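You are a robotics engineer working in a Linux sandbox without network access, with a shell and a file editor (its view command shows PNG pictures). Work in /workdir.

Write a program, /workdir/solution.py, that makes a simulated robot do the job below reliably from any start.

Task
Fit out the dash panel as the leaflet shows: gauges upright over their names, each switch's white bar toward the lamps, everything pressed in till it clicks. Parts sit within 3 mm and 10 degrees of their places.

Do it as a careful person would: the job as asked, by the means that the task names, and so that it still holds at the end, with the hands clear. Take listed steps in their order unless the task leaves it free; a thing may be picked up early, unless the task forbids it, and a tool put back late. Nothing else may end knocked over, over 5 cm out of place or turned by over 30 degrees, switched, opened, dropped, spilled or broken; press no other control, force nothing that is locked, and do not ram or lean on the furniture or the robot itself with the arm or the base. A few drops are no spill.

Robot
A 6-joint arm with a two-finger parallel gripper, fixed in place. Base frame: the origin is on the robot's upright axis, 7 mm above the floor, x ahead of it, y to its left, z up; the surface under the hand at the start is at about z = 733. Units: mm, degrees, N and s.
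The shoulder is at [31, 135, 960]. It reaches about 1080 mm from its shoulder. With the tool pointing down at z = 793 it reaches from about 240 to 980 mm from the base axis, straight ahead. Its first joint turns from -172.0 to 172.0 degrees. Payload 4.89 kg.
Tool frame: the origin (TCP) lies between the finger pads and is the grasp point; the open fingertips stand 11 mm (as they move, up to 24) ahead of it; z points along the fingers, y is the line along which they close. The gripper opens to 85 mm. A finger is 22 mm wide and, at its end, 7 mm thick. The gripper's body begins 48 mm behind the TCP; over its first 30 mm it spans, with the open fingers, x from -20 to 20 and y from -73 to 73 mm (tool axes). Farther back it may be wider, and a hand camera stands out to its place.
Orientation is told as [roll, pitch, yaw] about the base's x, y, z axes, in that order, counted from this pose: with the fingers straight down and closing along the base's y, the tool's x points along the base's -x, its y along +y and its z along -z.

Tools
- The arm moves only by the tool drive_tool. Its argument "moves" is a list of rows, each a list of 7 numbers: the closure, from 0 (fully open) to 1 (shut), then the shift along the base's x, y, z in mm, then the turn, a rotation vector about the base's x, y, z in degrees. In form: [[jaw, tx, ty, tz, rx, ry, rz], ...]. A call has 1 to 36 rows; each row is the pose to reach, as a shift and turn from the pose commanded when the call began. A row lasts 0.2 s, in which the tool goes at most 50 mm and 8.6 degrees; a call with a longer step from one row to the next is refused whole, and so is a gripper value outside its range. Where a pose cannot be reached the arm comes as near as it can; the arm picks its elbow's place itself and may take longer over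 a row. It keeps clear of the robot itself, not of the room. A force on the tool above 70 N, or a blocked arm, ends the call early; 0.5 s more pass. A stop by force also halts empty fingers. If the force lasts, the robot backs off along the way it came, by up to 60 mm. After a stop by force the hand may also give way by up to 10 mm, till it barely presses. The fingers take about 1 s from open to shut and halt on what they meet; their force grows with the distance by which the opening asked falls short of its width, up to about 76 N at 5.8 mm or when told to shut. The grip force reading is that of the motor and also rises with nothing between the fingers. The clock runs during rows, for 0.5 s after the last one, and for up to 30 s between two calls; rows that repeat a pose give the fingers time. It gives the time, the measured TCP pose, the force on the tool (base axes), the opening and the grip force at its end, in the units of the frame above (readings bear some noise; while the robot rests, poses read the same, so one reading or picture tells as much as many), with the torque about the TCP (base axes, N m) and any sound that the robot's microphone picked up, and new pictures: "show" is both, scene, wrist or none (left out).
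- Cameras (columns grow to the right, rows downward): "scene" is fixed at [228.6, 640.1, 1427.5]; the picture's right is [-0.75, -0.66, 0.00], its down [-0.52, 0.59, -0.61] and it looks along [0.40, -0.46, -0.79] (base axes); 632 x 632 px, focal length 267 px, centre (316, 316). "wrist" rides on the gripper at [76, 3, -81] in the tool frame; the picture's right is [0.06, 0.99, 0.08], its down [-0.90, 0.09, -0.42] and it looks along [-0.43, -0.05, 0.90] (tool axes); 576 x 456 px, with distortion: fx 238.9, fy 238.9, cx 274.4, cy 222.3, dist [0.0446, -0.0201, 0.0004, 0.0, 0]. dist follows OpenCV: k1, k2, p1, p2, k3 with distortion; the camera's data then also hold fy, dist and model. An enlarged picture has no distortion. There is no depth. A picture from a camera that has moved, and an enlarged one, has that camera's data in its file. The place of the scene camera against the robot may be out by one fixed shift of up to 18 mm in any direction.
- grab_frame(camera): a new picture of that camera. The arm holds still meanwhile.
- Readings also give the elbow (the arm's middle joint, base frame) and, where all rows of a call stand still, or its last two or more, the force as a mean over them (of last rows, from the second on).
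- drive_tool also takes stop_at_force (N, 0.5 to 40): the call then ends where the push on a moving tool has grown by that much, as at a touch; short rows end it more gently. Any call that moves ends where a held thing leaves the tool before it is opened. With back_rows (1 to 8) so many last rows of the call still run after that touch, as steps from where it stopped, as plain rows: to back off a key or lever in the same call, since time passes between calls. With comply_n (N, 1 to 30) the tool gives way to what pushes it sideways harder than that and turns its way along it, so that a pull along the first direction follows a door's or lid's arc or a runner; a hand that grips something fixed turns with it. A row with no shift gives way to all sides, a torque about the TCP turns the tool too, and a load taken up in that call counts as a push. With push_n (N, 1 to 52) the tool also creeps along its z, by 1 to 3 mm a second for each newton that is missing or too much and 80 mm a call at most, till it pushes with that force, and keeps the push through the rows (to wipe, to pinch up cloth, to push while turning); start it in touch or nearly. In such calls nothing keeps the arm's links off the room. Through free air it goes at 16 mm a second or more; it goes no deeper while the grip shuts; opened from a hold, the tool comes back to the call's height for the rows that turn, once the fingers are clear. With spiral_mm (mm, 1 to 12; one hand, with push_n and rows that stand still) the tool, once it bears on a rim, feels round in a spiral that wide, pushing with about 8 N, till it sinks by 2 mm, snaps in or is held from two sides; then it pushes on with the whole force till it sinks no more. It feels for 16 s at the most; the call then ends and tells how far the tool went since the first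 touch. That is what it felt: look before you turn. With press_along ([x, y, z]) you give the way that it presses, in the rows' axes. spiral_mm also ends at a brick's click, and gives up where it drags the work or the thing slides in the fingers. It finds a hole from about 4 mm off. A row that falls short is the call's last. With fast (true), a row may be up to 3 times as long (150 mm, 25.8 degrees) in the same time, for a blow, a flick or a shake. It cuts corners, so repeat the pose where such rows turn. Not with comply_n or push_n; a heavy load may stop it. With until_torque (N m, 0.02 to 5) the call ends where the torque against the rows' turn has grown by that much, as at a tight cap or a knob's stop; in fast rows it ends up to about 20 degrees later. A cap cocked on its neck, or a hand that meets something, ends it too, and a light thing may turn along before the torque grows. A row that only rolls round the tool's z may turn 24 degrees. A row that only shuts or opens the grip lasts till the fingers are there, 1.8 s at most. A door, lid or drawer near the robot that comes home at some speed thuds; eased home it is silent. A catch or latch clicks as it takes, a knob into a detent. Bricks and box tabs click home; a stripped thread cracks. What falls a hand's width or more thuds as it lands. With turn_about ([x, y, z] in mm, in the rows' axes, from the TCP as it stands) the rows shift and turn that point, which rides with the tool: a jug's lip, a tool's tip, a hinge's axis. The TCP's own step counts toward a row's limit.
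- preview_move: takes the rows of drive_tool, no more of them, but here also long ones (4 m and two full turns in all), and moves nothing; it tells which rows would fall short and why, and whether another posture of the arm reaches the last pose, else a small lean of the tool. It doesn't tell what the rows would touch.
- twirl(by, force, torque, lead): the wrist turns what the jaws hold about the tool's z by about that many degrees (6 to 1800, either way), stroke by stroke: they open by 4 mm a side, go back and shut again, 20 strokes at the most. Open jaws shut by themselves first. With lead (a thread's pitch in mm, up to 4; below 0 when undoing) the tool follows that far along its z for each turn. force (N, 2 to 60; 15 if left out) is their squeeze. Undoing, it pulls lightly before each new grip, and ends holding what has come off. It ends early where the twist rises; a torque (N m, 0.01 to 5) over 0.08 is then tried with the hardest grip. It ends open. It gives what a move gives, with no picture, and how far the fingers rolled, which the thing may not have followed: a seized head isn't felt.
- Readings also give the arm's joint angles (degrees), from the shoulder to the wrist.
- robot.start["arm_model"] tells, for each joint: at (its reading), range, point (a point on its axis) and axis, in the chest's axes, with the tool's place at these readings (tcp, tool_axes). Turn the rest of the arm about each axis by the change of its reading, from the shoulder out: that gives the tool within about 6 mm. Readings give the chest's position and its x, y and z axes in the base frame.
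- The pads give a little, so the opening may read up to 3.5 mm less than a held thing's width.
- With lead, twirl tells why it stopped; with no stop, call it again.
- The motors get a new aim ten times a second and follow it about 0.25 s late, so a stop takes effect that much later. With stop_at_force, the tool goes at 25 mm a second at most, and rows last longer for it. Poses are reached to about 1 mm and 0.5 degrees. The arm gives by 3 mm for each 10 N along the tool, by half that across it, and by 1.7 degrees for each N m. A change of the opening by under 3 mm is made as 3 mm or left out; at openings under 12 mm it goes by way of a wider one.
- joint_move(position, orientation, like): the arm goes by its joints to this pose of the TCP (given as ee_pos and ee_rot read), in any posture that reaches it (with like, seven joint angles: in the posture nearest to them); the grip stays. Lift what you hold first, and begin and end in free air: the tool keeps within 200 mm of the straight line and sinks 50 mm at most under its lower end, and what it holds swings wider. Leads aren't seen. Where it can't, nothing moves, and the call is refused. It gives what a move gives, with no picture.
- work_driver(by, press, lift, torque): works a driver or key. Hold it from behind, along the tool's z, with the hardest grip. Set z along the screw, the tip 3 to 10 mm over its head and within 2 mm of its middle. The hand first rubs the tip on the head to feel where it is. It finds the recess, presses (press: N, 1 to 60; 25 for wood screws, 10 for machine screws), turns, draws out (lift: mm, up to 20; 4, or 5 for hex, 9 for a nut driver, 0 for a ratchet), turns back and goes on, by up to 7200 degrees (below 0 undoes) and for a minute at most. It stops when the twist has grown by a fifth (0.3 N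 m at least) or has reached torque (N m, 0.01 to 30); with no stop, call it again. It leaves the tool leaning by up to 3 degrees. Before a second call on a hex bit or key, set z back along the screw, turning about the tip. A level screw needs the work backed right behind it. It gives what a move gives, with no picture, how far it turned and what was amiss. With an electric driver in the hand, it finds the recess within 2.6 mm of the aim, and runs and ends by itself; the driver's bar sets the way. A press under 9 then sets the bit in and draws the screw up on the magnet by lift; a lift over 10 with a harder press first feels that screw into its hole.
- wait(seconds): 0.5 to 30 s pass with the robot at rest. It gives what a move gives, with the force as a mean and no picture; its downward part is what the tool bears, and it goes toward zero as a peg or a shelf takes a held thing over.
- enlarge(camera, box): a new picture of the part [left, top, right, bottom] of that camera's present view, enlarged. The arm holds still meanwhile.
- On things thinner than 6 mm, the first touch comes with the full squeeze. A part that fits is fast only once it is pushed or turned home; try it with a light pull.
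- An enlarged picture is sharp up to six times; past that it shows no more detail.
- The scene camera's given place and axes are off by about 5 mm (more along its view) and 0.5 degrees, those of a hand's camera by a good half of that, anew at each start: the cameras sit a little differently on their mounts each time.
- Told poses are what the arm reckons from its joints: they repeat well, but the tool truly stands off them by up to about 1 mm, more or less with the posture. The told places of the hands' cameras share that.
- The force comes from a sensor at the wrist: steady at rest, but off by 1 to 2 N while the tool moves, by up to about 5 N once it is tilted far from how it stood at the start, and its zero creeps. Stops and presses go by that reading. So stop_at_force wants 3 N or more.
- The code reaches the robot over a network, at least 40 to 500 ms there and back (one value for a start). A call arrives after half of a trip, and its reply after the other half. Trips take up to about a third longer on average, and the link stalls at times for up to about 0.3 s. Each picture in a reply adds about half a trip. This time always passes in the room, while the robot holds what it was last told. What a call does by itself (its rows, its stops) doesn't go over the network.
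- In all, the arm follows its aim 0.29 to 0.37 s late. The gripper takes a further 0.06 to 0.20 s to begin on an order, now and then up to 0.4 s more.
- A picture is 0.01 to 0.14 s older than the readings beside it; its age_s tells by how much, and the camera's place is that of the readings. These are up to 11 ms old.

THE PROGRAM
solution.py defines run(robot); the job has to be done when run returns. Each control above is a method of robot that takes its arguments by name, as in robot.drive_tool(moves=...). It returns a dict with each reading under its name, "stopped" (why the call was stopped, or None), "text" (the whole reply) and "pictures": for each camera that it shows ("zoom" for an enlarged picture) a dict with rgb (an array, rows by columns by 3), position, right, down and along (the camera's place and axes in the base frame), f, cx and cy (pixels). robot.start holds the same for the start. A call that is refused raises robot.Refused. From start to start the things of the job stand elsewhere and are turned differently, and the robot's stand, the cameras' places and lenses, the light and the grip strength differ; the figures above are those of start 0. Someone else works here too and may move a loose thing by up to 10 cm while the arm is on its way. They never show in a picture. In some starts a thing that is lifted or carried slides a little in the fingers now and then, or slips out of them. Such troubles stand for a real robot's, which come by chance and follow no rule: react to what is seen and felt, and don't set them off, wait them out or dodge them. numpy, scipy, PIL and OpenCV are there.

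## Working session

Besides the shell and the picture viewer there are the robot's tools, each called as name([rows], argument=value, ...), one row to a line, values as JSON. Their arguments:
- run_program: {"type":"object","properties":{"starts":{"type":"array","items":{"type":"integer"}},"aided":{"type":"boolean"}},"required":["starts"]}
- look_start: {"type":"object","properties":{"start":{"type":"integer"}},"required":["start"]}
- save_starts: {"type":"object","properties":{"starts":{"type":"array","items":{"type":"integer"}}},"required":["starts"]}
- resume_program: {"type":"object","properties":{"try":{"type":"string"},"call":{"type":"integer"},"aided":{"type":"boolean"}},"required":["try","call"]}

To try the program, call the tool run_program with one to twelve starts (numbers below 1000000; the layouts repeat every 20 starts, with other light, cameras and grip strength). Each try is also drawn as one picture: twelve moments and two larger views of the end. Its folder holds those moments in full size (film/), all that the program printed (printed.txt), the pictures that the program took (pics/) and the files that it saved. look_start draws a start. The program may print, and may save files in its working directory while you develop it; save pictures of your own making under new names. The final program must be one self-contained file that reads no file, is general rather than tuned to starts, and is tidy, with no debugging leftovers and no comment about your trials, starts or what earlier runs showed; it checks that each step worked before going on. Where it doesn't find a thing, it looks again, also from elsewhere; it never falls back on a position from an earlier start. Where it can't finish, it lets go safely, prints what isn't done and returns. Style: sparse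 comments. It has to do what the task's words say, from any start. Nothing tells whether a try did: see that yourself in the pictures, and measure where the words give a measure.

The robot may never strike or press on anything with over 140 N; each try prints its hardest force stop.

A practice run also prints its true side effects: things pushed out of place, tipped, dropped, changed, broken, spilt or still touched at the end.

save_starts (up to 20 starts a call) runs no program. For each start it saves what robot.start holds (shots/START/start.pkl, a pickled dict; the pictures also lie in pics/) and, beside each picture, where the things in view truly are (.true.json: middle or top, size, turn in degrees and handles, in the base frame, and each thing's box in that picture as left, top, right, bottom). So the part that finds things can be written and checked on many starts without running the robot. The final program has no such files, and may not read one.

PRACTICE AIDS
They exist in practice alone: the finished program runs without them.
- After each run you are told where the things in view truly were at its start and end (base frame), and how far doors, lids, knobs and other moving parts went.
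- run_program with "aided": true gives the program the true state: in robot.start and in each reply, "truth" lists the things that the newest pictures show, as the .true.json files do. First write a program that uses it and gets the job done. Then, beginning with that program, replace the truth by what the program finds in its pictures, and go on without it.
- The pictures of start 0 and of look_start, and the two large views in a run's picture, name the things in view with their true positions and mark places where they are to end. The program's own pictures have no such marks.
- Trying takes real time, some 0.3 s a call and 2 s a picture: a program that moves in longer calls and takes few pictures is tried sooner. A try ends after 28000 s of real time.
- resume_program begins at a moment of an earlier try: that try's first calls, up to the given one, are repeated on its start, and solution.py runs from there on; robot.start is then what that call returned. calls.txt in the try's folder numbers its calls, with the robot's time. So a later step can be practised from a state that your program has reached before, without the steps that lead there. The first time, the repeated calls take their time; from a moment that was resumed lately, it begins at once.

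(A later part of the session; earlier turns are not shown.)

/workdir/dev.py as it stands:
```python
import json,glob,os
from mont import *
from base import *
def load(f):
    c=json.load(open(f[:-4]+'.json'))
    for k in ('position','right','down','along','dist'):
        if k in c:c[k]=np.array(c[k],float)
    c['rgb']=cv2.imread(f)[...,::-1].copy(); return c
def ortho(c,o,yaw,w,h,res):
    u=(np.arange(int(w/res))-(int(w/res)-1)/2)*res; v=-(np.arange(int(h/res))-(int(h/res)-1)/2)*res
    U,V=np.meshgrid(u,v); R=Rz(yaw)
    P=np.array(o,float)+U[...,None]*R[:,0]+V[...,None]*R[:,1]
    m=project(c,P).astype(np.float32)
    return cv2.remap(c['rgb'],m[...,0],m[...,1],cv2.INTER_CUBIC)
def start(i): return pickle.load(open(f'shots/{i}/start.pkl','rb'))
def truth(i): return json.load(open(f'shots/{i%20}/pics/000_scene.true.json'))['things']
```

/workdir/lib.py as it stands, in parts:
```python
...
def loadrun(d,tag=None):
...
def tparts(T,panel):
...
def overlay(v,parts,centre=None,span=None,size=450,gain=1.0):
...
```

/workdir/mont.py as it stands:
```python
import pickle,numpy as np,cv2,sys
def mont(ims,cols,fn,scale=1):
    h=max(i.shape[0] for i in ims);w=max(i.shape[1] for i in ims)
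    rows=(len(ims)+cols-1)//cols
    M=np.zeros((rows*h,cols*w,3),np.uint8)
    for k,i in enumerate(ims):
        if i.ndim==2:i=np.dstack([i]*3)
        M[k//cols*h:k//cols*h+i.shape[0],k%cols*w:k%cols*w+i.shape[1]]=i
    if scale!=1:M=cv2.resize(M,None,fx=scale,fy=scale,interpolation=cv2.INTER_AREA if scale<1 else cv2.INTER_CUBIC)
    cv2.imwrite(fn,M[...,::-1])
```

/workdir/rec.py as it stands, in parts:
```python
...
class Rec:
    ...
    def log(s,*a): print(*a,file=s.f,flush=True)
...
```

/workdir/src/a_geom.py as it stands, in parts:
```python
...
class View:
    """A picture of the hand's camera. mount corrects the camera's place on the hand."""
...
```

```bash
cd /workdir && cat src/c_parts.py src/d_see.py
```

```text
# ---------------------------------------------------------------- the parts

def lathe(*profile):
    """Corners of a round solid, from (radius, height) pairs."""
    return np.vstack([circle(0, 0, r, 28)[0] + UP * z for r, z in profile])


def slab(width, length, low, high, rise=0.0):
    return np.array([(i * width / 2, j * length / 2, z) for i in (-1, 1) for j in (-1, 1)
                     for z in (low, high + rise * (j > 0))])


class Kind:
    """A kind of part at nominal size: convex solids on a foot at the origin, and prints on top.

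    Its own y points to the top of a dial or to the bar of a switch. sunk is the depth of the foot
    under the panel's face when fitted, and grip is the height of the fingertips over the foot.
    """

    def __init__(self, name, colour, sunk, grip, solids, prints=()):
        self.name, self.colour, self.sunk, self.grip = name, colour, sunk, grip
        self.corners = np.vstack([corners for corners, _ in solids])
        self.width, self.length, self.height = np.ptp(self.corners, axis=0)
        self.round = not prints
        self.planes, edges, spots = [], [], []
        spread = np.random.default_rng(0)
        for corners, paint in solids:
            hull = ConvexHull(corners)
            self.planes.append(np.unique(hull.equations.round(5), axis=0))
            for face, (triangle, normal) in enumerate(zip(corners[hull.simplices], hull.equations[:, :3])):
                area = np.linalg.norm(np.cross(*(triangle[1:] - triangle[0]))) / 2
                count = int(area / (self.width / 7) ** 2 + spread.random()) if paint else 0
                spots += [(p, normal, paint) for p in spread.dirichlet([1, 1, 1], count) @ triangle]
                for k, other in enumerate(hull.neighbors[face]):
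                    if other > face and normal @ hull.equations[other, :3] < 0.9999:
                        edges += self.edge(*np.delete(triangle, k, 0), normal, hull.equations[other, :3])
        for border, inside, paint in prints:
            for a, b in zip(border, np.roll(border, 1, 0)):
                edges += self.edge(a, b, UP, UP)
            spots += [(p, UP, paint) for p in inside]
        self.edges = np.array(edges).transpose(1, 0, 2)
        self.spots, self.spot_normals, self.paints = (np.array(column) for column in zip(*spots))

    def __str__(self):
        return f"{self.colour} {self.name}"

    @staticmethod
    def edge(a, b, normal, other):
        length = np.linalg.norm(b - a)
        count = max(1, round(length / 2.2))
        return [(a + (b - a) * (i + 0.5) / count, (b - a) / length, normal, other) for i in range(count)]

    def across(self, spin):
        return self.width if spin % 180 else self.length

    def hidden(self, points, eye):
        hidden = np.zeros(len(points), bool)
        for planes in self.planes:
            outside = points @ planes[:, :3].T + planes[:, 3] + 0.05
            rate = (eye - points) @ planes[:, :3].T + 1e-9
            enter = np.where(rate < 0, -outside / rate, 0).max(1, initial=0)
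            hidden |= enter < np.where(rate > 0, -outside / rate, 1).min(1)
        return hidden

    def outline(self, eye):
        """Points and tangents of the edges that show from the eye."""
        points, tangents, first, second = self.edges
        sight = unit(eye - points)
        a, b, bend = (first * sight).sum(1), (second * sight).sum(1), (first * second).sum(1)
        index = np.flatnonzero((a * b < 0) | ((a > 0.1) & (b > 0.1) & ((bend < 0.6) | (bend > 0.9999))))
        index = index[~self.hidden(points[index], eye)]
        curved = ((bend > 0.6) & (bend < 0.9999))[index, None]
        return points[index], np.where(curved, unit(np.cross((first + second)[index], sight[index])), tangents[index])

    def surface(self, eye):
        """Points and paints of the surface that shows from the eye."""
        index = np.flatnonzero((unit(eye - self.spots) * self.spot_normals).sum(1) > 0.3)
        index = index[~self.hidden(self.spots[index], eye)]
        return self.spots[index], self.paints[index]


def gauge_kind(colour, can):
    def arc(radius, first, last, count):
        return np.array([direction(a) * radius + UP * (can + 10.5) for a in np.linspace(first, last, count)])

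    solids = [(lathe((25.2, 0), (25.2, can)), "grey"), (lathe((29, can), (29, can + 9), (27.8, can + 10.5)), None)]
    dial = arc(26, 0, 350, 36), np.vstack([arc(r, 165, 375, 12) for r in (20, 23)]), "white"
    band = (np.vstack([arc(14, 35, 145, 10), arc(23.5, 145, 35, 16)]),
            np.vstack([arc(r, 40, 130, 10) for r in (16, 18.5)]), colour)
    return Kind("gauge", colour, can, can + 1.2, solids, [dial, band])


def lamp_kind(colour):
    dome = lathe((9.8, 24), (9.8, 31), (8.6, 33.6), (5, 35.4), (1, 36))
    return Kind("lamp", colour, 20, 21.5,
                [(lathe((7.3, 0), (7.3, 20)), colour), (lathe((10.5, 20), (10.5, 24)), None), (dome, colour)])


def switch_kind(colour):
    def on_rocker(xs, ys):
        return np.array([(x, y, 30.7 + 0.2 * y) for x, y in zip(xs, ys)])

    solids = [(slab(18, 27, 0, 19), colour), (slab(24, 33.5, 19, 27), colour), (slab(18, 26, 27, 28.1, 5.2), colour)]
    bar = on_rocker((-7, 7, 7, -7), (5, 5, 11, 11)), on_rocker(range(-5, 6), [7, 9] * 6), "white"
    return Kind("switch", colour, 19, 20.5, solids, [bar])


COLOURS = ("yellow", "red", "blue", "green")
GAUGES = {colour: gauge_kind(colour, can) for colour, can in zip(COLOURS, (30, 34, 38, 42))}
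LAMPS = {colour: lamp_kind(colour) for colour in COLOURS}
SWITCHES = {colour: switch_kind(colour) for colour in ("black", "red")}
KNOB = Kind("knob", "cream", -3, 6, [(lathe((8.5, 0), (8.5, 7)), "cream"), (lathe((12.6, 7), (12.6, 21)), "cream")])


@dataclass(eq=False)
class Part:
    """A part, or the place for one."""
    kind: Kind
    foot: np.ndarray
    axes: np.ndarray
    scale: float
    score: float = 0.0

    @property
    def yaw(self):
        return heading(self.axes[:, 0])

    @property
    def tilt(self):
        return float(np.degrees(np.arccos(np.clip(self.axes[2, 2], -1, 1))))

    @property
    def middle(self):
        return self.to_base(UP * self.kind.height / 2)

    @property
    def corners(self):
        return self.to_base(self.kind.corners)

    def to_base(self, local):
        return local * self.scale @ self.axes.T + self.foot

    def to_local(self, points):
        return (points - self.foot) @ self.axes / self.scale

    def moved(self, shift=0.0, turn=np.eye(3), about=None):
        about = self.middle if about is None else about
        return replace(self, foot=about + turn @ (self.foot - about) + shift, axes=turn @ self.axes)

    def resting_on(self, z):
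        return self.moved(UP * (z - self.corners[:, 2].min()))

    def outline(self, view):
        points, tangents = self.kind.outline(self.to_local(view.position))
        return self.to_base(points), tangents @ self.axes.T

    def surface(self, view):
        points, paints = self.kind.surface(self.to_local(view.position))
        return self.to_base(points), paints


# ---------------------------------------------------------------- seeing the parts

def find_part_edges(view, part, reach):
    """For each edge point in sight: the point, its normal, the offset of the edge seen, and its contrast."""
    points, tangents = part.outline(view)
    seen = view.sees(points)
    points, tangents = points[seen], tangents[seen]
    if not seen.any():
        return points, tangents, np.zeros(0), np.zeros(0)
    normals = unit(np.cross(tangents, view.position - points))
    step = max(view.pixel_size(part.middle) / 2, 0.12)
    offsets = np.arange(-int(reach / step) - 5, int(reach / step) + 6) * step
    level = np.sqrt(view.profiles(points, normals, tangents, offsets))
    slope = ndimage.gaussian_filter1d(level, 1.6, axis=1, order=1, mode="nearest")
    contrast = 7 * np.linalg.norm(slope, axis=2) / (1 + (offsets / reach) ** 2)
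    return points, normals, *strongest(contrast[:, 3:-3], offsets[3:-3])


def fit_part(views, part, reaches, slack, axes=np.eye(3)):
    """Moves the part onto the edges seen. slack limits its shifts (mm) and turns (degrees) along axes."""
    slack = np.r_[slack[:3], np.radians(slack[3:])]
    total = np.zeros(6)
    for reach in reaches:
        found = [find_part_edges(view, part, reach) for view in views]
        points, normals, offset, contrast = (np.concatenate(column) for column in zip(*found))
        effect = np.hstack([normals @ axes, np.cross(points - part.middle, normals) @ axes]) * slack
        change = np.zeros(6)
        for spread in reach * np.array([1, 0.5, 0.25, 0.25]):
            weight = np.minimum(contrast / 2, 1) / (1 + ((offset - effect @ change) / spread) ** 2)
            weighted = effect.T * weight
            change = np.linalg.solve(weighted @ effect + np.eye(6), weighted @ offset - total)
        total += change
        step = change * slack
        part = part.moved(axes @ step[:3], Rotation.from_rotvec(axes @ step[3:]).as_matrix())
    return part
```

```bash
cd /workdir && cat src/l_room.py src/m_arm.py rec.py
```

```text
# ---------------------------------------------------------------- room for the hand

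SHOULDER_OUT, SHOULDER_Z, WRIST_ASIDE = 60.0, 960.0, 121.0
ARM_LENGTH, WRIST_LINK, HAND_LENGTH = 817.0, 100.0, 242.0
OPEN_BY, RELEASE_BY = 13.0, 8.0


@dataclass
class Pose:
    """The hand's pose. At yaw 0 its camera looks along x; a positive lean tips the fingers that way."""
    tcp: np.ndarray
    yaw: float
    lean: float = 0.0

    @property
    def turn(self):
        return rot_z(self.yaw) @ rot_y(-self.lean)

    def raised(self, by):
        return replace(self, tcp=self.tcp + UP * by)

    def at_height(self, z):
        return replace(self, tcp=at_height(self.tcp, z))

    def posture(self):
        """The bearing of the arm, and the length of it that is to spare."""
        back = self.turn[:, 2]
        wrist = self.tcp + back * HAND_LENGTH
        bearing = heading(wrist) - np.degrees(np.arcsin(WRIST_ASIDE / max(np.hypot(*wrist[:2]), WRIST_ASIDE)))
        link = np.cross(direction(bearing + 90), back)
        joint = wrist - WRIST_LINK * link / np.linalg.norm(link)
        return bearing, ARM_LENGTH - np.hypot(joint @ direction(bearing) - SHOULDER_OUT, joint[2] - SHOULDER_Z)

    def twist(self):
        return wrap(self.yaw - self.posture()[0])

    def hull(self, gap):
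        """Points on the outside of the fingers, the gripper and its camera."""
        half, tip = gap / 2, tip_reach(gap)
        rings = [(11, half, -tip), (11, half + 7, -tip), (11, half + 14, 17 - tip), (11, half + 17, 32 - tip),
                 (14, half + 33, 45 - tip), (20, 73, 48), (20, 36, 48), (38, 40, 80), (20, 73, 90), (45, 45, 150)]
        points = [(i * x, j * y, z) for x, y, z in rings for i in (-1, 0, 1) for j in (-1, 1)]
        points += [(x, y, z) for x, z in ((-55, 85), (-80, 72), (-100, 66), (-115, 95)) for y in (-45, -15, 15, 45)]
        return np.array(points) @ self.turn.T + self.tcp


@dataclass
class Block:
    """An upright obstacle with rounded corners. Its top may rise along its own y."""
    top: np.ndarray
    yaw: float
    width: float
    length: float
    radius: float = 0.0
    slope: float = 0.0

    def distance(self, points):
        local = (points - self.top) @ rot_z(self.yaw)
        out = np.abs(local[:, :2]) - [self.width / 2 - self.radius, self.length / 2 - self.radius]
        side = np.linalg.norm(np.maximum(out, 0), axis=1) + np.minimum(out.max(1), 0) - self.radius
        above = (local[:, 2] - self.slope * local[:, 1]) / np.hypot(1, self.slope)
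        return float(np.where((side > 0) & (above > 0), np.hypot(side, above), np.maximum(side, above)).min())


def part_block(part, scale):
    kind = part.kind
    radius = 0 if kind.name == "switch" else kind.width / 2
    return Block(part.foot + UP * kind.height * scale, part.yaw, kind.width * scale, kind.length * scale,
                 radius * scale)


def grip_pose(part, scale, spin, lean):
    """The hand on the part's head, with the lowest corner of the fingertips at the grip height."""
    pose = Pose(part.foot, part.yaw + spin, lean)
    ahead, _, back = pose.turn.T
    slide = np.clip(lean / 5, -5, 5)
    dip = (11 - abs(slide)) * abs(ahead[2])
    tips = part.foot + UP * (part.kind.grip * scale + dip) + ahead * slide
    return replace(pose, tcp=tips + back * tip_reach(part.kind.across(spin) * scale))


def choose_grip(part, seat, scale, blocks, panel_blocks):
    """The (spin, lean) that leaves most room at the part and at its seat, and that room."""
    options = []
    for lean in (0, 8, 15, 22, 29, 36, -15, -22, -29, -36):
        for spin in range(-180, 180, 90 if part.kind.name == "switch" else 10):
            width = part.kind.across(spin) * scale
            pick, place = grip_pose(part, scale, spin, lean), place_pose(seat, scale, spin, lean)
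            twist = max(abs(pick.twist()), abs(place.twist()))
            spare = min(pick.posture()[1], pick.raised(60).posture()[1])
            if twist > 165 or spare < 6:
                continue
            at_part = pick.hull(width + OPEN_BY)
            at_both = np.vstack([at_part, place.hull(width + RELEASE_BY)])
            room = min([b.distance(at_both) for b in blocks] + [b.distance(at_part) for b in panel_blocks])
            options.append((min(room, 6) + min(room, 15) / 4 - twist / 60 - abs(lean) / 8, spin, lean, room))
        if options and max(options)[3] > 6:
            break
    return max(options)[1:] if options else None


def place_pose(seat, scale, spin, lean):
    """Lamps and knobs have no right way round, so the hand may face the panel with them."""
    return grip_pose(seat, scale, spin if seat.kind.name in ("gauge", "switch") else 90, lean)


# ---------------------------------------------------------------- the arm

FULL_GAP = 85.0
TOOL_DOWN = np.diag([-1.0, 1.0, -1.0])


class Arm:
    def __init__(self, robot):
        self.robot = robot
        self.reply = robot.start
        self.jaw = 0.0
        self.clicks = 0
        self.wide = dict(robot.start["pictures"]["wrist"], hand=self.hand)

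    @property
    def position(self):
        return np.array(self.reply["ee_pos"], float)

    @property
    def turn(self):
        return Rotation.from_euler("xyz", self.reply["ee_rot"], degrees=True).as_matrix()

    @property
    def pose(self):
        turn = self.turn
        return Pose(self.position, heading(turn[:, 1]) - 90, np.degrees(np.arctan2(turn[2, 0], turn[2, 2])))

    @property
    def gap(self):
        return float(self.reply["finger_gap"])

    @property
    def hand(self):
        return self.position, self.turn @ TOOL_DOWN, self.gap

    @property
    def force(self):
        return np.array(self.reply.get("mean force", self.reply["wrist_force"]), float)

    def drive(self, rows, gap=None, **options):
        """Runs the rows; true if they ran to their end."""
        if gap is not None:
            self.jaw = float(np.clip(1 - gap / FULL_GAP, 0, 1))
        moves = [[self.jaw] + [float(v) for v in row] for row in rows]
        self.reply = self.robot.drive_tool(moves=moves, **options)
        heard = str(self.reply.get("heard", ""))
        self.clicks += heard.count("snap") + heard.count("click") - heard.count("pop")
        return not self.reply["stopped"]

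    def move(self, *poses, gap=None, step=45.0, **options):
        """Goes through the poses in straight lines, turning the way the wrist allows."""
        nodes = [np.r_[p.tcp, p.posture()[0] + p.twist(), p.lean] for p in (self.pose, *poses)]
        path = []
        for a, b in zip(nodes, nodes[1:]):
            count = int(max(np.linalg.norm((b - a)[:3]) / step, np.linalg.norm((b - a)[3:]) / 7.5)) + 1
            path += [Pose(n[:3], *n[3:]) for n in np.linspace(a, b, count + 1)[1:]]
        while path:
            here, turn = self.position, self.turn
            leg = list(itertools.takewhile(lambda p: abs(p.yaw - path[0].yaw) < 150, path[:36]))
            path = path[len(leg):]
            rows = [np.r_[p.tcp - here, Rotation.from_matrix(p.turn @ turn.T).as_rotvec(degrees=True)] for p in leg]
            if not self.drive(rows, gap, **options):
                return False
        return True

    def settle(self, pose):
        for _ in range(3):
            twist = Rotation.from_matrix(pose.turn @ self.turn.T).magnitude()
            if flat_dist(pose.tcp, self.position) < 0.5 and np.degrees(twist) < 0.8:
                break
            self.move(pose)

    def shift(self, by, step=45.0, rest=0, **options):
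        count = int(np.linalg.norm(by) / step) + 1
        rows = [np.r_[np.asarray(by, float) * (i + 1) / count, 0, 0, 0] for i in range(count)]
        return self.drive(rows + rows[-1:] * rest, **options)

    def set_gap(self, gap):
        self.drive(np.zeros((2, 6)), gap)

    def picture(self):
        self.wide = dict(self.robot.grab_frame(camera="wrist")["pictures"]["wrist"], hand=self.hand)
        return self.wide

    def close_up(self, point, span):
        """An enlarged picture that shows about span mm round the point."""
        view, (tcp, axes, _) = View(self.wide), self.wide["hand"]
        point = axes @ self.hand[1].T @ (point - self.position) + tcp
        size = np.array(view.rgb.shape[1::-1])
        share = span * view.focal[0] / ((point - view.position) @ view.axes[:, 2]) / size[1]
        half = size * np.clip(share, 1 / 6, 0.9) / 2
        middle = np.clip(view.project(point), half, size - half)
        box = [int(v) for v in np.r_[middle - half, middle + half]]
        return dict(self.robot.enlarge(camera="wrist", box=box)["pictures"]["zoom"], hand=self.hand)


import pickle
np.set_printoptions(precision=2,suppress=True,linewidth=160)
STD=('time','ee_pos','ee_rot','wrist_force','torque','finger_gap','grasp_force','joint','elbow','chest','mean force')
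class Rec:
    """Practice wrapper: logs replies and picture data to files."""
    def __init__(s,robot):
        s.r=robot; s.start=robot.start; s.Refused=robot.Refused; s.meta=[]; s.last=robot.start; s.tag=''; s.n=0; s.truth=robot.start.get('truth'); s.f=open('log.txt','w')
    def log(s,*a): print(*a,file=s.f,flush=True)
    def __getattr__(s,name):
        def call(**kw):
            import inspect
            who=[f.function for f in inspect.stack(0)[1:6]]
            who='<'.join(w for w in who if w not in('drive','run','<module>'))
            r=getattr(s.r,name)(**kw); s.n+=1
            if 'ee_pos' in r:
                s.last=r
                s.log('  #',s.n,r['time'],who,r['ee_pos'],r['ee_rot'],'F',r.get('mean force',r['wrist_force']),'g',r['finger_gap'],r['grasp_force'],*['!!'+l for l in r['text'].split('\n') if not l.startswith(STD)])
            for c,p in (r.get('pictures') or {}).items():
                s.truth=r.get('truth')
                L=s.last; hand=(np.array(L['ee_pos']),Rotation.from_euler('xyz',L['ee_rot'],degrees=True).as_matrix()@TOOL_DOWN,L['finger_gap'])
                s.log('  # pic',len(s.meta),who)
                s.meta.append(dict({k:v for k,v in p.items() if k!='rgb'},hand=hand,tag=s.tag,who=who,truth=s.truth,n=s.n,cam=c))
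                pickle.dump(s.meta,open('meta.pkl','wb'))
            return r
        return call
```

```bash
cd /workdir && cat exp2.py lib.py edit.py summ.py t1.py
```

```text
COL={'fuel':'yellow','oil':'green','water':'blue','volts':'red','orange':'yellow'}
def tparts(T):
    out=[]
    for t in T or []:
        w=t['name'].split(); c=COL.get(w[0],w[0])
        k={'gauge':GAUGES,'lamp':LAMPS,'switch':SWITCHES,'knob':{'cream':KNOB}}.get(w[-1],{}).get(c)
        if k: p=Part(k,at_height(t['centre'],t['foot_top_z'][0]),t['yaw']); p.t=t; out.append(p)
    return out
def run(robot):
    R=Rec(robot); a=Arm(R); log=R.log
    R.tag='over'; a.move(Pose(np.array([690,0,1150.]),0)); over=a.picture()
    sc,panel=spot_panel(View(over)); log('spot',sc,panel)
    def P(loc,turn=0,lean=0): return Pose(panel.origin+rot_z(panel.yaw)@np.array(loc,float),panel.yaw+90+turn,lean)
    pics=[]; R.tag='cal'
    for loc,turn in (((0,40,140),0),((-60,0,120),90),((-90,20,60),0),((90,20,60),0),((60,0,120),-90)):
        a.move(P(loc,turn)); pics.append(a.picture())
        if len(pics)==1: panel,mount,ok=fit_panel(pics,spot_panel(View(pics[0]))[1],np.zeros(6),(4,2),False)
    panel,mount,ok=fit_panel(pics,panel,mount,(10,8,6,4,2,1.5),True); log('fit',panel,mount,ok)
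    a.move(P((0,0,40)),gap=0); a.shift([0,0,-34],step=1,stop_at_force=4)
    dz=a.position[2]-tip_reach(0)-panel.origin[2]; panel.origin[2]+=dz; mount[:3]+=View(pics[0]).axes.T@UP*dz
    S=panel.scale; face=panel.origin[2]; table=face-66*S; log('touch',dz,panel,mount,'table',table)
    pickle.dump((panel.origin,panel.yaw,panel.scale,mount),open('cal.pkl','wb'))
    R.tag='leaf'; a.move(P((0,0,70)),P((30,50,170),0,35),gap=85); a.picture(); TT=list(R.truth)+list(robot.start['truth'])
    R.tag='survey'
    for loc in ((-290,60,180),(-290,-130,180),(310,-130,180),(310,60,180)):
        a.move(P(loc)); a.picture(); TT=list(R.truth)+TT
    parts=[]
    def update(T):
        new=tparts(T)
        for p in new:
            same=[q for q in parts if q.kind==p.kind]; cnt={'black':4,'cream':2}.get(p.kind.colour,1)
            q=min(same,key=lambda q:flat_dist(q.foot,p.foot),default=None)
            if q is not None and flat_dist(q.foot,p.foot)>8:
                free=[q for q in same if all(flat_dist(q.foot,n.foot)>8 for n in new if n.kind==q.kind) and not q.score]
                q=min(free,key=lambda q:flat_dist(q.foot,p.foot),default=None) if len(same)>=cnt else None
            if q is None: parts.append(p)
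            else:
                if q is not held and flat_dist(q.foot,p.foot)>3: log('MOVED',q,q.foot,q.yaw,p.t,'call',R.n)
                q.foot,q.yaw,q.t=p.foot,p.yaw,p.t
    held=None
    for t in TT[::-1]: update([t])
    extra={t['name']:t for t in TT[::-1] if not tparts([t])}; log('extra',extra,len(parts))
    fixed=[]
    if 'lamp block' in extra: t=extra['lamp block']; fixed.append(Block(at_height(t['centre'],t['foot_top_z'][1]),t['yaw'],*t['size'][:2]))
    if 'leaflet' in extra: t=extra['leaflet']; fixed.append(Block(np.array(t['centre']),t['yaw'],*t['size'][:2],0,t['size'][2]/t['size'][1])); log('leaflet',panel.to_local(t['centre'])*S,t['yaw']-panel.yaw,t['size'],S)
    pb=[Block(panel.origin,panel.yaw,340*S,200*S),Block(at_height(panel.origin,table+12),panel.yaw,400*S,210*S)]
    seats=[Part(k,panel.to_base([*xy,-k.sunk]),panel.yaw) for k,xy in zip([GAUGES[c] for c in('yellow','green','blue','red')]+[LAMPS[c] for c in('green','red','blue','yellow')]+[SWITCHES[c] for c in('black','black','red','black','black')]+[KNOB]*2,GAUGE_SEATS+LAMP_SEATS+SWITCH_SEATS+KNOB_SEATS)]
    def travel(p,**kw):
        via=[]
        for q in (a.pose,p):
            l=panel.to_local(q.tcp); z=max(q.tcp[2],face+100); up=q.at_height(z)
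            via.append([up]+([replace(up,tcp=up.tcp-direction(panel.yaw+90)*(l[1]-60)*S)] if l[1]>70 else []))
        return a.move(*via[0],*via[1][::-1],p,**kw)
    done=0
    for seat in seats:
      k=seat.kind; w=k.width*S
      for attempt in range(4):
        held=None
        c=[p for p in parts if p.kind==k and not p.score and p.t['tilt']<12 and p.foot[2]>table-5]
        opts=[(choose_grip(p,seat,S,fixed+[part_block(q,S) for q in parts if q is not p],pb),p) for p in c]
        opts=[o for o in opts if o[0]]
        if not opts: log('NONE',seat,[p.t for p in parts if p.kind==k and not p.score]); break
        (spin,lean,room),part=max(opts,key=lambda o:o[0][2]); w=k.across(spin)*S; log('PART',part,part.foot,spin,lean,round(room,1))
        def gp():
            z=part.foot[2]
            for zz in (table,table+8*S):
                if abs(z-zz)<2.5:z=zz
            return grip_pose(replace(part,foot=at_height(part.foot,z)),S,spin,lean)
        g=gp(); travel(g.raised(45),gap=min(85,w+40)); old=part.foot.copy()
        R.tag='hover '+str(part); a.close_up(part.foot+UP*k.height*S,w+60); update(R.truth)
        if flat_dist(old,part.foot)>4: continue
        if not any(flat_dist(p.foot,old)<4 for p in tparts(R.truth)):
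            log('GONE'); a.move(g.raised(150)); R.tag='search'; a.picture(); update(R.truth)
            if flat_dist(old,part.foot)>4: continue
        a.move(g.raised(25),gap=w+OPEN_BY); a.move(g,step=5,stop_at_force=8); a.settle(g); a.set_gap(0); held=part
        if abs(a.gap-w)>4:
            log('MISSED',a.gap); held=None; a.set_gap(w+13); a.move(g.raised(150)); R.tag='search'; a.picture(); update(R.truth); continue
        def inhand(tag):
            R.tag=tag+' '+str(part); a.close_up(a.position-a.turn[:,2]*18,w+45)
            ps=[p for p in tparts(R.truth) if p.kind==k and flat_dist(p.foot,a.position)<40]
            for p in ps[:1]: log('   inhand',tag,(p.t['centre']-a.position)@a.turn,round(wrap(p.yaw-a.pose.yaw)),p.t['tilt'],a.gap); part.foot=p.foot
        inhand('grip')
        pl=place_pose(seat,S,spin,lean); pl.tcp[2]+=a.position[2]-g.tcp[2]
        run_in=(k.sunk if k is not KNOB else 13)*S
        a.shift(UP*25,step=12)
        ok=travel(pl.raised(run_in+6))
        if a.gap>w-5: a.settle(pl.raised(run_in+6)); inhand('held')
        if a.gap<w-5:
            log('LOST',a.position,panel.to_local(a.position)); held=None; a.move(a.pose.at_height(face+150),gap=85); R.tag='search'; a.picture(); update(R.truth)
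            R.grab_frame(camera='scene'); update(R.truth); continue
        a.shift(-UP*(run_in+9),step=3,stop_at_force=6); left=a.position[2]-pl.tcp[2]; n=a.clicks
        if left>run_in*.55:
            log('   RIM',left); a.drive(np.zeros((30,6)),push_n=15,spiral_mm=5,press_along=[0,0,-1]); left=a.position[2]-pl.tcp[2]
        tot=0;F=0
        if left<run_in*.55:
            while a.clicks==n and F<55 and tot<45:
                d=6 if F<38 else 3; a.shift(-UP*d,step=3,rest=2); tot+=d; F=a.force[2]
        log('   pressed',round(left,1),round(a.position[2]-pl.tcp[2],1),'F',a.force,'tot',tot,'click',a.clicks-n)
        a.shift(UP*(tot-3),step=10); a.set_gap(w+RELEASE_BY); a.shift(UP*40,step=15)
        if a.clicks==n:
            top=Pose(seat.foot+UP*(k.height*S+24),panel.yaw+90); a.move(top.raised(35),gap=0); a.shift(-UP*40,step=3,stop_at_force=6);tot=0;F=0; left=a.position[2]-top.tcp[2]
            while left<6 and a.clicks==n and F<55 and tot<45:
                d=6 if F<38 else 3; a.shift(-UP*d,step=3,rest=2); tot+=d; F=a.force[2]
            log('   TOP',left,a.position[2]-top.tcp[2],F,a.clicks-n); a.shift(UP*(tot+40),step=15)
        part.score=1; part.foot=seat.foot; part.yaw=seat.yaw; done+=a.clicks>n; break
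    held=None; R.tag='final'; travel(P((0,40,140)),gap=85); a.picture(); update(R.truth)
    print('clicks',done,a.clicks)
import glob as _g
for _f in sorted(_g.glob('/workdir/src/[a-z]_*.py')): exec(compile(open(_f).read(),_f,'exec'))
from dev import load,start,truth,mont
import glob,json,os,time,pickle
np.set_printoptions(precision=2,suppress=True,linewidth=160)
def loadrun(d,tag=None):
    if not os.path.isdir(d): d='runs/'+d
    M=pickle.load(open(d+'/meta.pkl','rb')); F=sorted(glob.glob(d+'/pics/*.png'),key=lambda f:(int(os.path.basename(f).split('_')[0]),f))[2:]
    assert len(M)==len(F),(len(M),len(F))
    out=[]
    for i,(m,f) in enumerate(zip(M,F)):
        m['i']=i; m['file']=f
        if tag is None or tag in m['tag']+' '+m['who']: m['rgb']=cv2.imread(f)[...,::-1].copy(); out.append(m)
    o,y,s,mount=pickle.load(open(d+'/cal.pkl','rb')) if os.path.exists(d+'/cal.pkl') else (np.zeros(3),0,1,np.zeros(6))
    return out,Frame(o,y,s),mount
COL={'fuel':'yellow','oil':'green','water':'blue','volts':'red','orange':'yellow'}
def tparts(T,panel):
    out=[]; S=panel.scale; table=panel.origin[2]-66*S
    for t in T or []:
        w=t['name'].split(); c=COL.get(w[0],w[0])
        k={'gauge':GAUGES,'lamp':LAMPS,'switch':SWITCHES,'knob':{'cream':KNOB}}.get(w[-1],{}).get(c)
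        if k:
            z=t['foot_top_z'][0]
            for zz in (table,table+8*S):
                if abs(z-zz)<2.5: z=zz
            p=Part(k,at_height(t['centre'],z),rot_z(t['yaw']),S); p.t=t; out.append(p)
    return out
def overlay(v,parts,centre=None,span=None,size=450,gain=1.0):
    if centre is None: im=v.rgb.copy(); k=1; o=np.zeros(2)
    else:
        k=size/(span/v.pixel_size(centre)); o=size/2-v.project(centre)*k
        im=cv2.warpAffine(v.rgb,np.array([[k,0,o[0]],[0,k,o[1]]]),(size,size),flags=cv2.INTER_CUBIC)
    im=(im*float(gain)).clip(0,255).astype(np.uint8)
    for p in parts:
        P,_=p.outline(v)
        for q,s in zip(v.project(P)*k+o,v.sees(P)): cv2.circle(im,(int(round(q[0])),int(round(q[1]))),1 if centre is not None else 0,(0,255,255) if s else (255,0,255),-1)
    return im
def sub(f,*pairs):
    s=open(f).read()
    for a,b in zip(pairs[::2],pairs[1::2]):
        assert a in s,a
        s=s.replace(a,b)
    open(f,'w').write(s)
import sys,re,numpy as np
for d in sys.argv[1:]:
    print('==',d); part='';out=[]
    for l in open(d+'/log.txt'):
        l=re.sub(' +',' ',l.strip())
        if l.startswith('PART'): part=' '.join(l.split()[1:3]); room=float(l.split()[-1]); room<5 and print(l)
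        elif l.startswith('inhand'):
            v=np.array([float(x) for x in re.findall(r'-?\d+\.?\d*',l)])
            if 'grip' in l: g=v
            elif np.abs(v-g)[:3].max()>1.6 or abs(v[4]-g[4])>2 or abs((v[3]-g[3]+180)%360-180)>2: print(' SLIDE',part,(v-g).round(1))
        elif l.startswith(('RIM','TOP')): out.append(part[0]+part.split()[1][0]+':'+l[:3]+(l[-2:] if l[0]=='T' else ''))
        elif l.startswith(('MOVED','LOST','MISSED','NONE','GONE','leaflet')): print(' ',re.sub("'name.*?, |'",'',l)[:200])
        elif 'heard' in l and not re.search('heard: snap( !!|$)',l): print(' ',part,l[:5],re.findall('heard[^!]*',l))
    print(' ',*out)
from lib import *
S=.9845;T=732.8
cal=pickle.load(open('runs/006_start0/cal.pkl','rb'))[1]; v0=View(cal); camR=cal['hand'][1].T@v0.axes; camP=(v0.position-cal['hand'][0])@cal['hand'][1]
mount=np.r_[camR@[2.52,-.72,1.92],-.01,-.31,-.18]
F=sorted(glob.glob('runs/004_start0/pics/*zoom.png'))
I=[]
for i,k,p,yaw in ((1,KNOB,[522,640,T],0),(2,GAUGES['red'],[644,635,T],-104),(3,SWITCHES['red'],[621,-151,T],-76),(4,SWITCHES['black'],[568,19,T],-64),(5,LAMPS['red'],[838,33,T+7.9],0)):
    c=load(F[i]); A=np.array([c['right'],c['down'],c['along']]).T@camR.T; c['hand']=(c['position']-A@camP,A,85)
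    v=View(c,mount); q=Part(k,np.array(p,float),rot_z(yaw),S); r=fit_part([v],q,(2,1,.7),[1,1,.5,.5,.5,2]); print(k,r.foot-q.foot,r.yaw-yaw)
    I.append(overlay(v,[r],r.middle,k.width*.8+28,gain=1.5))
M,panel,mount=loadrun('007_start1','hover')
for tag in ('blue gauge','red switch','blue lamp'):
    m=[m for m in M if tag in m['tag']][0]; v=View(m,mount); q=min(tparts(m['truth'],panel),key=lambda p:flat_dist(p.foot,m['hand'][0]))
    r=fit_part([v],q,(2,1,.7),[9,9,0,0,0,9]); print(q.kind,r.foot-q.foot,r.yaw-q.yaw); I.append(overlay(v,[r],r.middle,q.kind.width+34,gain=1.2))
mont(I,4,'v/a.png')
```

```bash
cd /workdir && cat dev.py && ls runs && grep -hE "^(fit|touch)" runs/008_start*/log.txt | cut -c1-260 && ls runs/008_start5 runs/008_start5/pics | head -100
```

```text
import json,glob,os
from mont import *
from base import *
def load(f):
    c=json.load(open(f[:-4]+'.json'))
    for k in ('position','right','down','along','dist'):
        if k in c:c[k]=np.array(c[k],float)
    c['rgb']=cv2.imread(f)[...,::-1].copy(); return c
def ortho(c,o,yaw,w,h,res):
    u=(np.arange(int(w/res))-(int(w/res)-1)/2)*res; v=-(np.arange(int(h/res))-(int(h/res)-1)/2)*res
    U,V=np.meshgrid(u,v); R=Rz(yaw)
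    P=np.array(o,float)+U[...,None]*R[:,0]+V[...,None]*R[:,1]
    m=project(c,P).astype(np.float32)
    return cv2.remap(c['rgb'],m[...,0],m[...,1],cv2.INTER_CUBIC)
def start(i): return pickle.load(open(f'shots/{i}/start.pkl','rb'))
def truth(i): return json.load(open(f'shots/{i%20}/pics/000_scene.true.json'))['things']
003_start0
004_start0
006_start0
007_start1
007_start8
008_start2
008_start3
008_start4
008_start5
008_start6
008_start7
fit Frame(origin=array([699.42, 239.7 , 797.75]), yaw=np.float64(-87.86415243116991), scale=np.float64(1.0287319153561663)) [ 0.95  3.16  0.    0.09 -0.11 -0.35] 0.9576597382602001
touch 1.7200053688427488 Frame(origin=array([699.42, 239.7 , 799.47]), yaw=np.float64(-87.86415243116991), scale=np.float64(1.0287319153561663)) [ 0.95  3.95 -1.53  0.09 -0.11 -0.35] table 731.5770389577276
fit Frame(origin=array([753.26, 127.98, 809.17]), yaw=np.float64(-94.30974415422513), scale=np.float64(0.9385870454838239)) [ 0.03 -0.2   0.   -0.56  0.24  0.02] 0.9593023255813954
touch 0.3052372506941765 Frame(origin=array([753.26, 127.98, 809.47]), yaw=np.float64(-94.30974415422513), scale=np.float64(0.9385870454838239)) [ 0.04 -0.05 -0.27 -0.56  0.24  0.02] table 747.5266003693022
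fit Frame(origin=array([727.15, 221.08, 809.85]), yaw=np.float64(-89.6727138662483), scale=np.float64(1.0812140362538394)) [ 2.13  2.72  0.    0.29 -0.05  0.32] 0.9754479097544791
touch 2.722070185773987 Frame(origin=array([727.15, 221.08, 812.57]), yaw=np.float64(-89.6727138662483), scale=np.float64(1.0812140362538394)) [ 2.4   3.76 -2.5   0.29 -0.05  0.32] table 741.2132189784812
fit Frame(origin=array([748.63, 160.62, 803.74]), yaw=np.float64(-93.0046409846056), scale=np.float64(1.0032126435124726)) [ 0.53 -0.89  0.    0.38 -0.31  0.18] 0.94750656167979
touch -7.265429294869023 Frame(origin=array([748.63, 160.62, 796.47]), yaw=np.float64(-93.0046409846056), scale=np.float64(1.0032126435124726)) [ 0.63 -3.57  6.75  0.38 -0.31  0.18] table 730.2613108994115
fit Frame(origin=array([738.9 , 123.14, 798.59]), yaw=np.float64(-95.28192450180285), scale=np.float64(1.0009592888748482)) [ 1.6  -1.97  0.   -0.3  -0.21 -0.09] 0.9631176061238692
touch -0.6174285665412071 Frame(origin=array([738.9 , 123.14, 797.97]), yaw=np.float64(-95.28192450180285), scale=np.float64(1.0009592888748482)) [ 1.6  -2.26  0.54 -0.3  -0.21 -0.09] table 731.9100323054946
fit Frame(origin=array([737.48, 200.6 , 820.25]), yaw=np.float64(-90.79454787987996), scale=np.float64(1.0647337381266664)) [ 0.85  0.98  0.    0.28 -0.14 -0.1 ] 0.9511400651465798
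touch -2.979097446370588 Frame(origin=array([737.48, 200.6 , 817.27]), yaw=np.float64(-90.79454787987996), scale=np.float64(1.0647337381266664)) [ 1.01 -0.52  2.57  0.28 -0.14 -0.1 ] table 747.0009186548746
runs/008_start5:
cal.pkl
calls.txt
film
film.png
log.txt
meta.pkl
pics
printed.txt
solution.py

runs/008_start5/pics:
000_scene.json
000_scene.png
000_wrist.json
000_wrist.png
002_wrist.json
002_wrist.png
005_wrist.json
005_wrist.png
008_wrist.json
008_wrist.png
010_wrist.json
010_wrist.png
013_wrist.json
013_wrist.png
015_wrist.json
015_wrist.png
021_wrist.json
021_wrist.png
024_wrist.json
024_wrist.png
026_wrist.json
026_wrist.png
029_wrist.json
029_wrist.png
031_wrist.json
031_wrist.png
034_zoom.json
034_zoom.png
042_zoom.json
042_zoom.png
047_zoom.json
047_zoom.png
059_zoom.json
059_zoom.png
063_zoom.json
063_zoom.png
071_zoom.json
071_zoom.png
081_zoom.json
081_zoom.png
086_zoom.json
086_zoom.png
090_zoom.json
090_zoom.png
100_zoom.json
100_zoom.png
105_zoom.json
105_zoom.png
109_zoom.json
109_zoom.png
119_zoom.json
119_zoom.png
123_zoom.json
123_zoom.png
128_zoom.json
128_zoom.png
136_zoom.json
136_zoom.png
144_zoom.json
144_zoom.png
147_zoom.json
147_zoom.png
170_zoom.json
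170_zoom.png
175_zoom.json
175_zoom.png
179_zoom.json
179_zoom.png
187_zoom.json
187_zoom.png
191_zoom.json
191_zoom.png
196_wrist.json
196_wrist.png
197_scene.json
197_scene.png
199_zoom.json
199_zoom.png
205_zoom.json
205_zoom.png
209_zoom.json
209_zoom.png
221_zoom.json
221_zoom.png
226_zoom.json
226_zoom.png
229_zoom.json
229_zoom.png
```

View /workdir/start0/pics/000_scene.png

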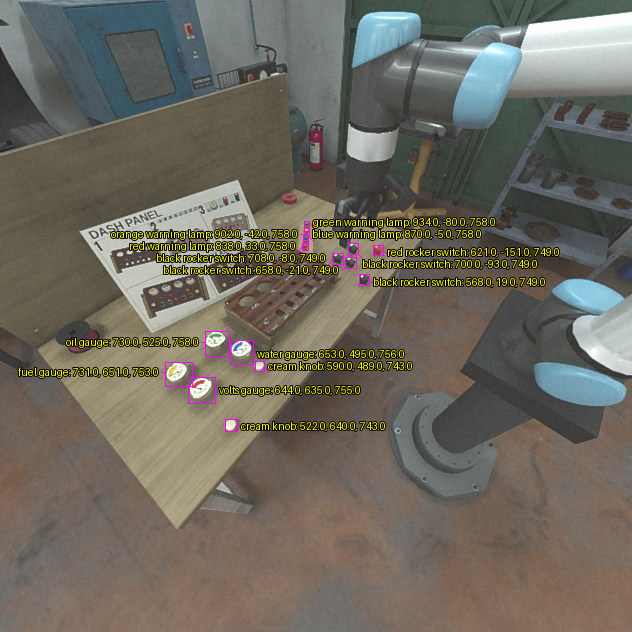

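```bash
cd /workdir && cat > t2.py <<'EOF'
from lib import *
import re
for i in range(2,8):
    d=f'runs/008_start{i}'; L=open(d+'/log.txt').read().split('\n')
    f=[l for l in L if l.startswith('fit')][0]; t=[l for l in L if l.startswith('touch')][0]
    mount=np.array([float(x) for x in re.findall(r'\) \[(.*?)\]',f)[0].split()]); mount[2]-=float(t.split()[1])
    o,y,s,_=pickle.load(open(d+'/cal.pkl','rb')); pickle.dump((o,y,s,mount),open(d+'/cal.pkl','wb')); print(i,mount)
I=[]
for r in ('008_start2','008_start5','008_start7'):
    M,panel,mount=loadrun(r,'survey')
    for m in M: I.append(overlay(View(m,mount),tparts(m['truth'],panel)))
mont(I,4,'v/a.png')
EOF
python t2.py; cat mont.py
```

```text
2 [ 0.95  3.16 -1.72  0.09 -0.11 -0.35]
3 [ 0.03 -0.2  -0.31 -0.56  0.24  0.02]
4 [ 2.13  2.72 -2.72  0.29 -0.05  0.32]
5 [ 0.53 -0.89  7.27  0.38 -0.31  0.18]
6 [ 1.6  -1.97  0.62 -0.3  -0.21 -0.09]
7 [ 0.85  0.98  2.98  0.28 -0.14 -0.1 ]
import pickle,numpy as np,cv2,sys
def mont(ims,cols,fn,scale=1):
    h=max(i.shape[0] for i in ims);w=max(i.shape[1] for i in ims)
    rows=(len(ims)+cols-1)//cols
    M=np.zeros((rows*h,cols*w,3),np.uint8)
    for k,i in enumerate(ims):
        if i.ndim==2:i=np.dstack([i]*3)
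        M[k//cols*h:k//cols*h+i.shape[0],k%cols*w:k%cols*w+i.shape[1]]=i
    if scale!=1:M=cv2.resize(M,None,fx=scale,fy=scale,interpolation=cv2.INTER_AREA if scale<1 else cv2.INTER_CUBIC)
    cv2.imwrite(fn,M[...,::-1])
```

View /workdir/v/a.png

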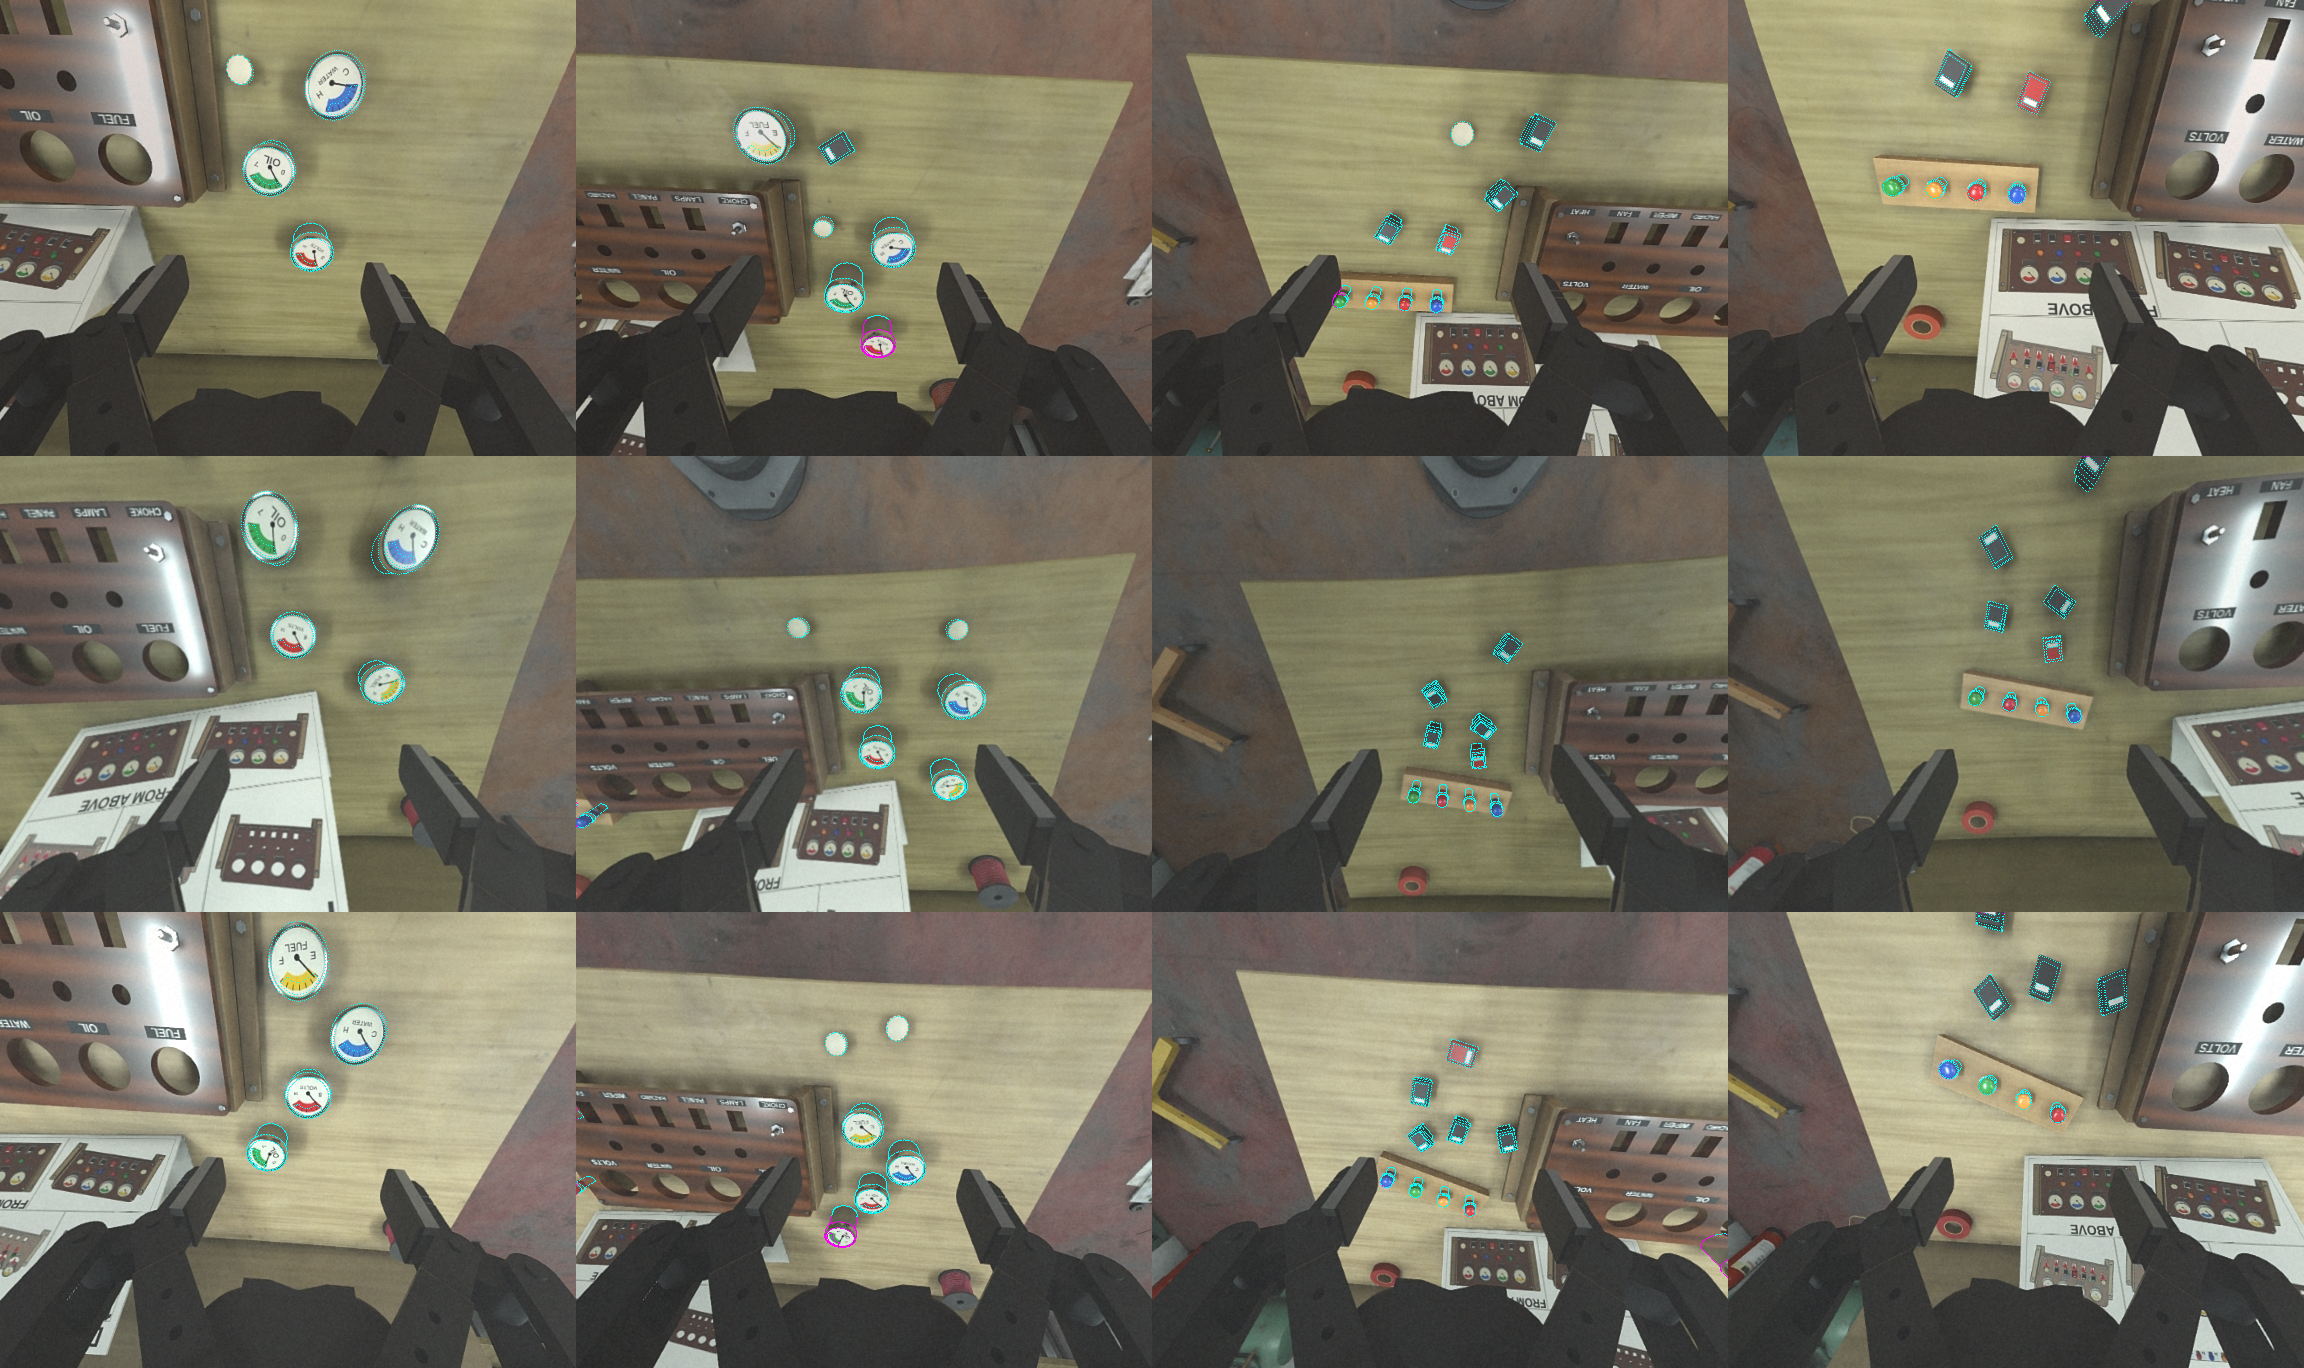

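```bash
cd /workdir && cat > t2.py <<'EOF'
from lib import *
I=[]
for r,tags in (('008_start7',('hover yellow gauge','hover yellow lamp','hover red switch','hover cream knob','held green gauge','held yellow lamp','held black switch','held cream knob')),('008_start5',('search','leaf','final','over'))):
    M,panel,mount=loadrun(r)
    for t in tags:
        m=[m for m in M if m['tag']==t][0]; I.append(cv2.resize(m['rgb'],(576,456),interpolation=cv2.INTER_AREA)); print(t,m['rgb'].shape)
mont(I,4,'v/a.png',0.85)
EOF
python t2.py
```

```text
hover yellow gauge (454, 576, 3)
hover yellow lamp (454, 576, 3)
hover red switch (454, 576, 3)
hover cream knob (454, 576, 3)
held green gauge (454, 576, 3)
held yellow lamp (454, 576, 3)
held black switch (454, 576, 3)
held cream knob (454, 576, 3)
search (456, 576, 3)
leaf (456, 576, 3)
final (456, 576, 3)
over (456, 576, 3)
```

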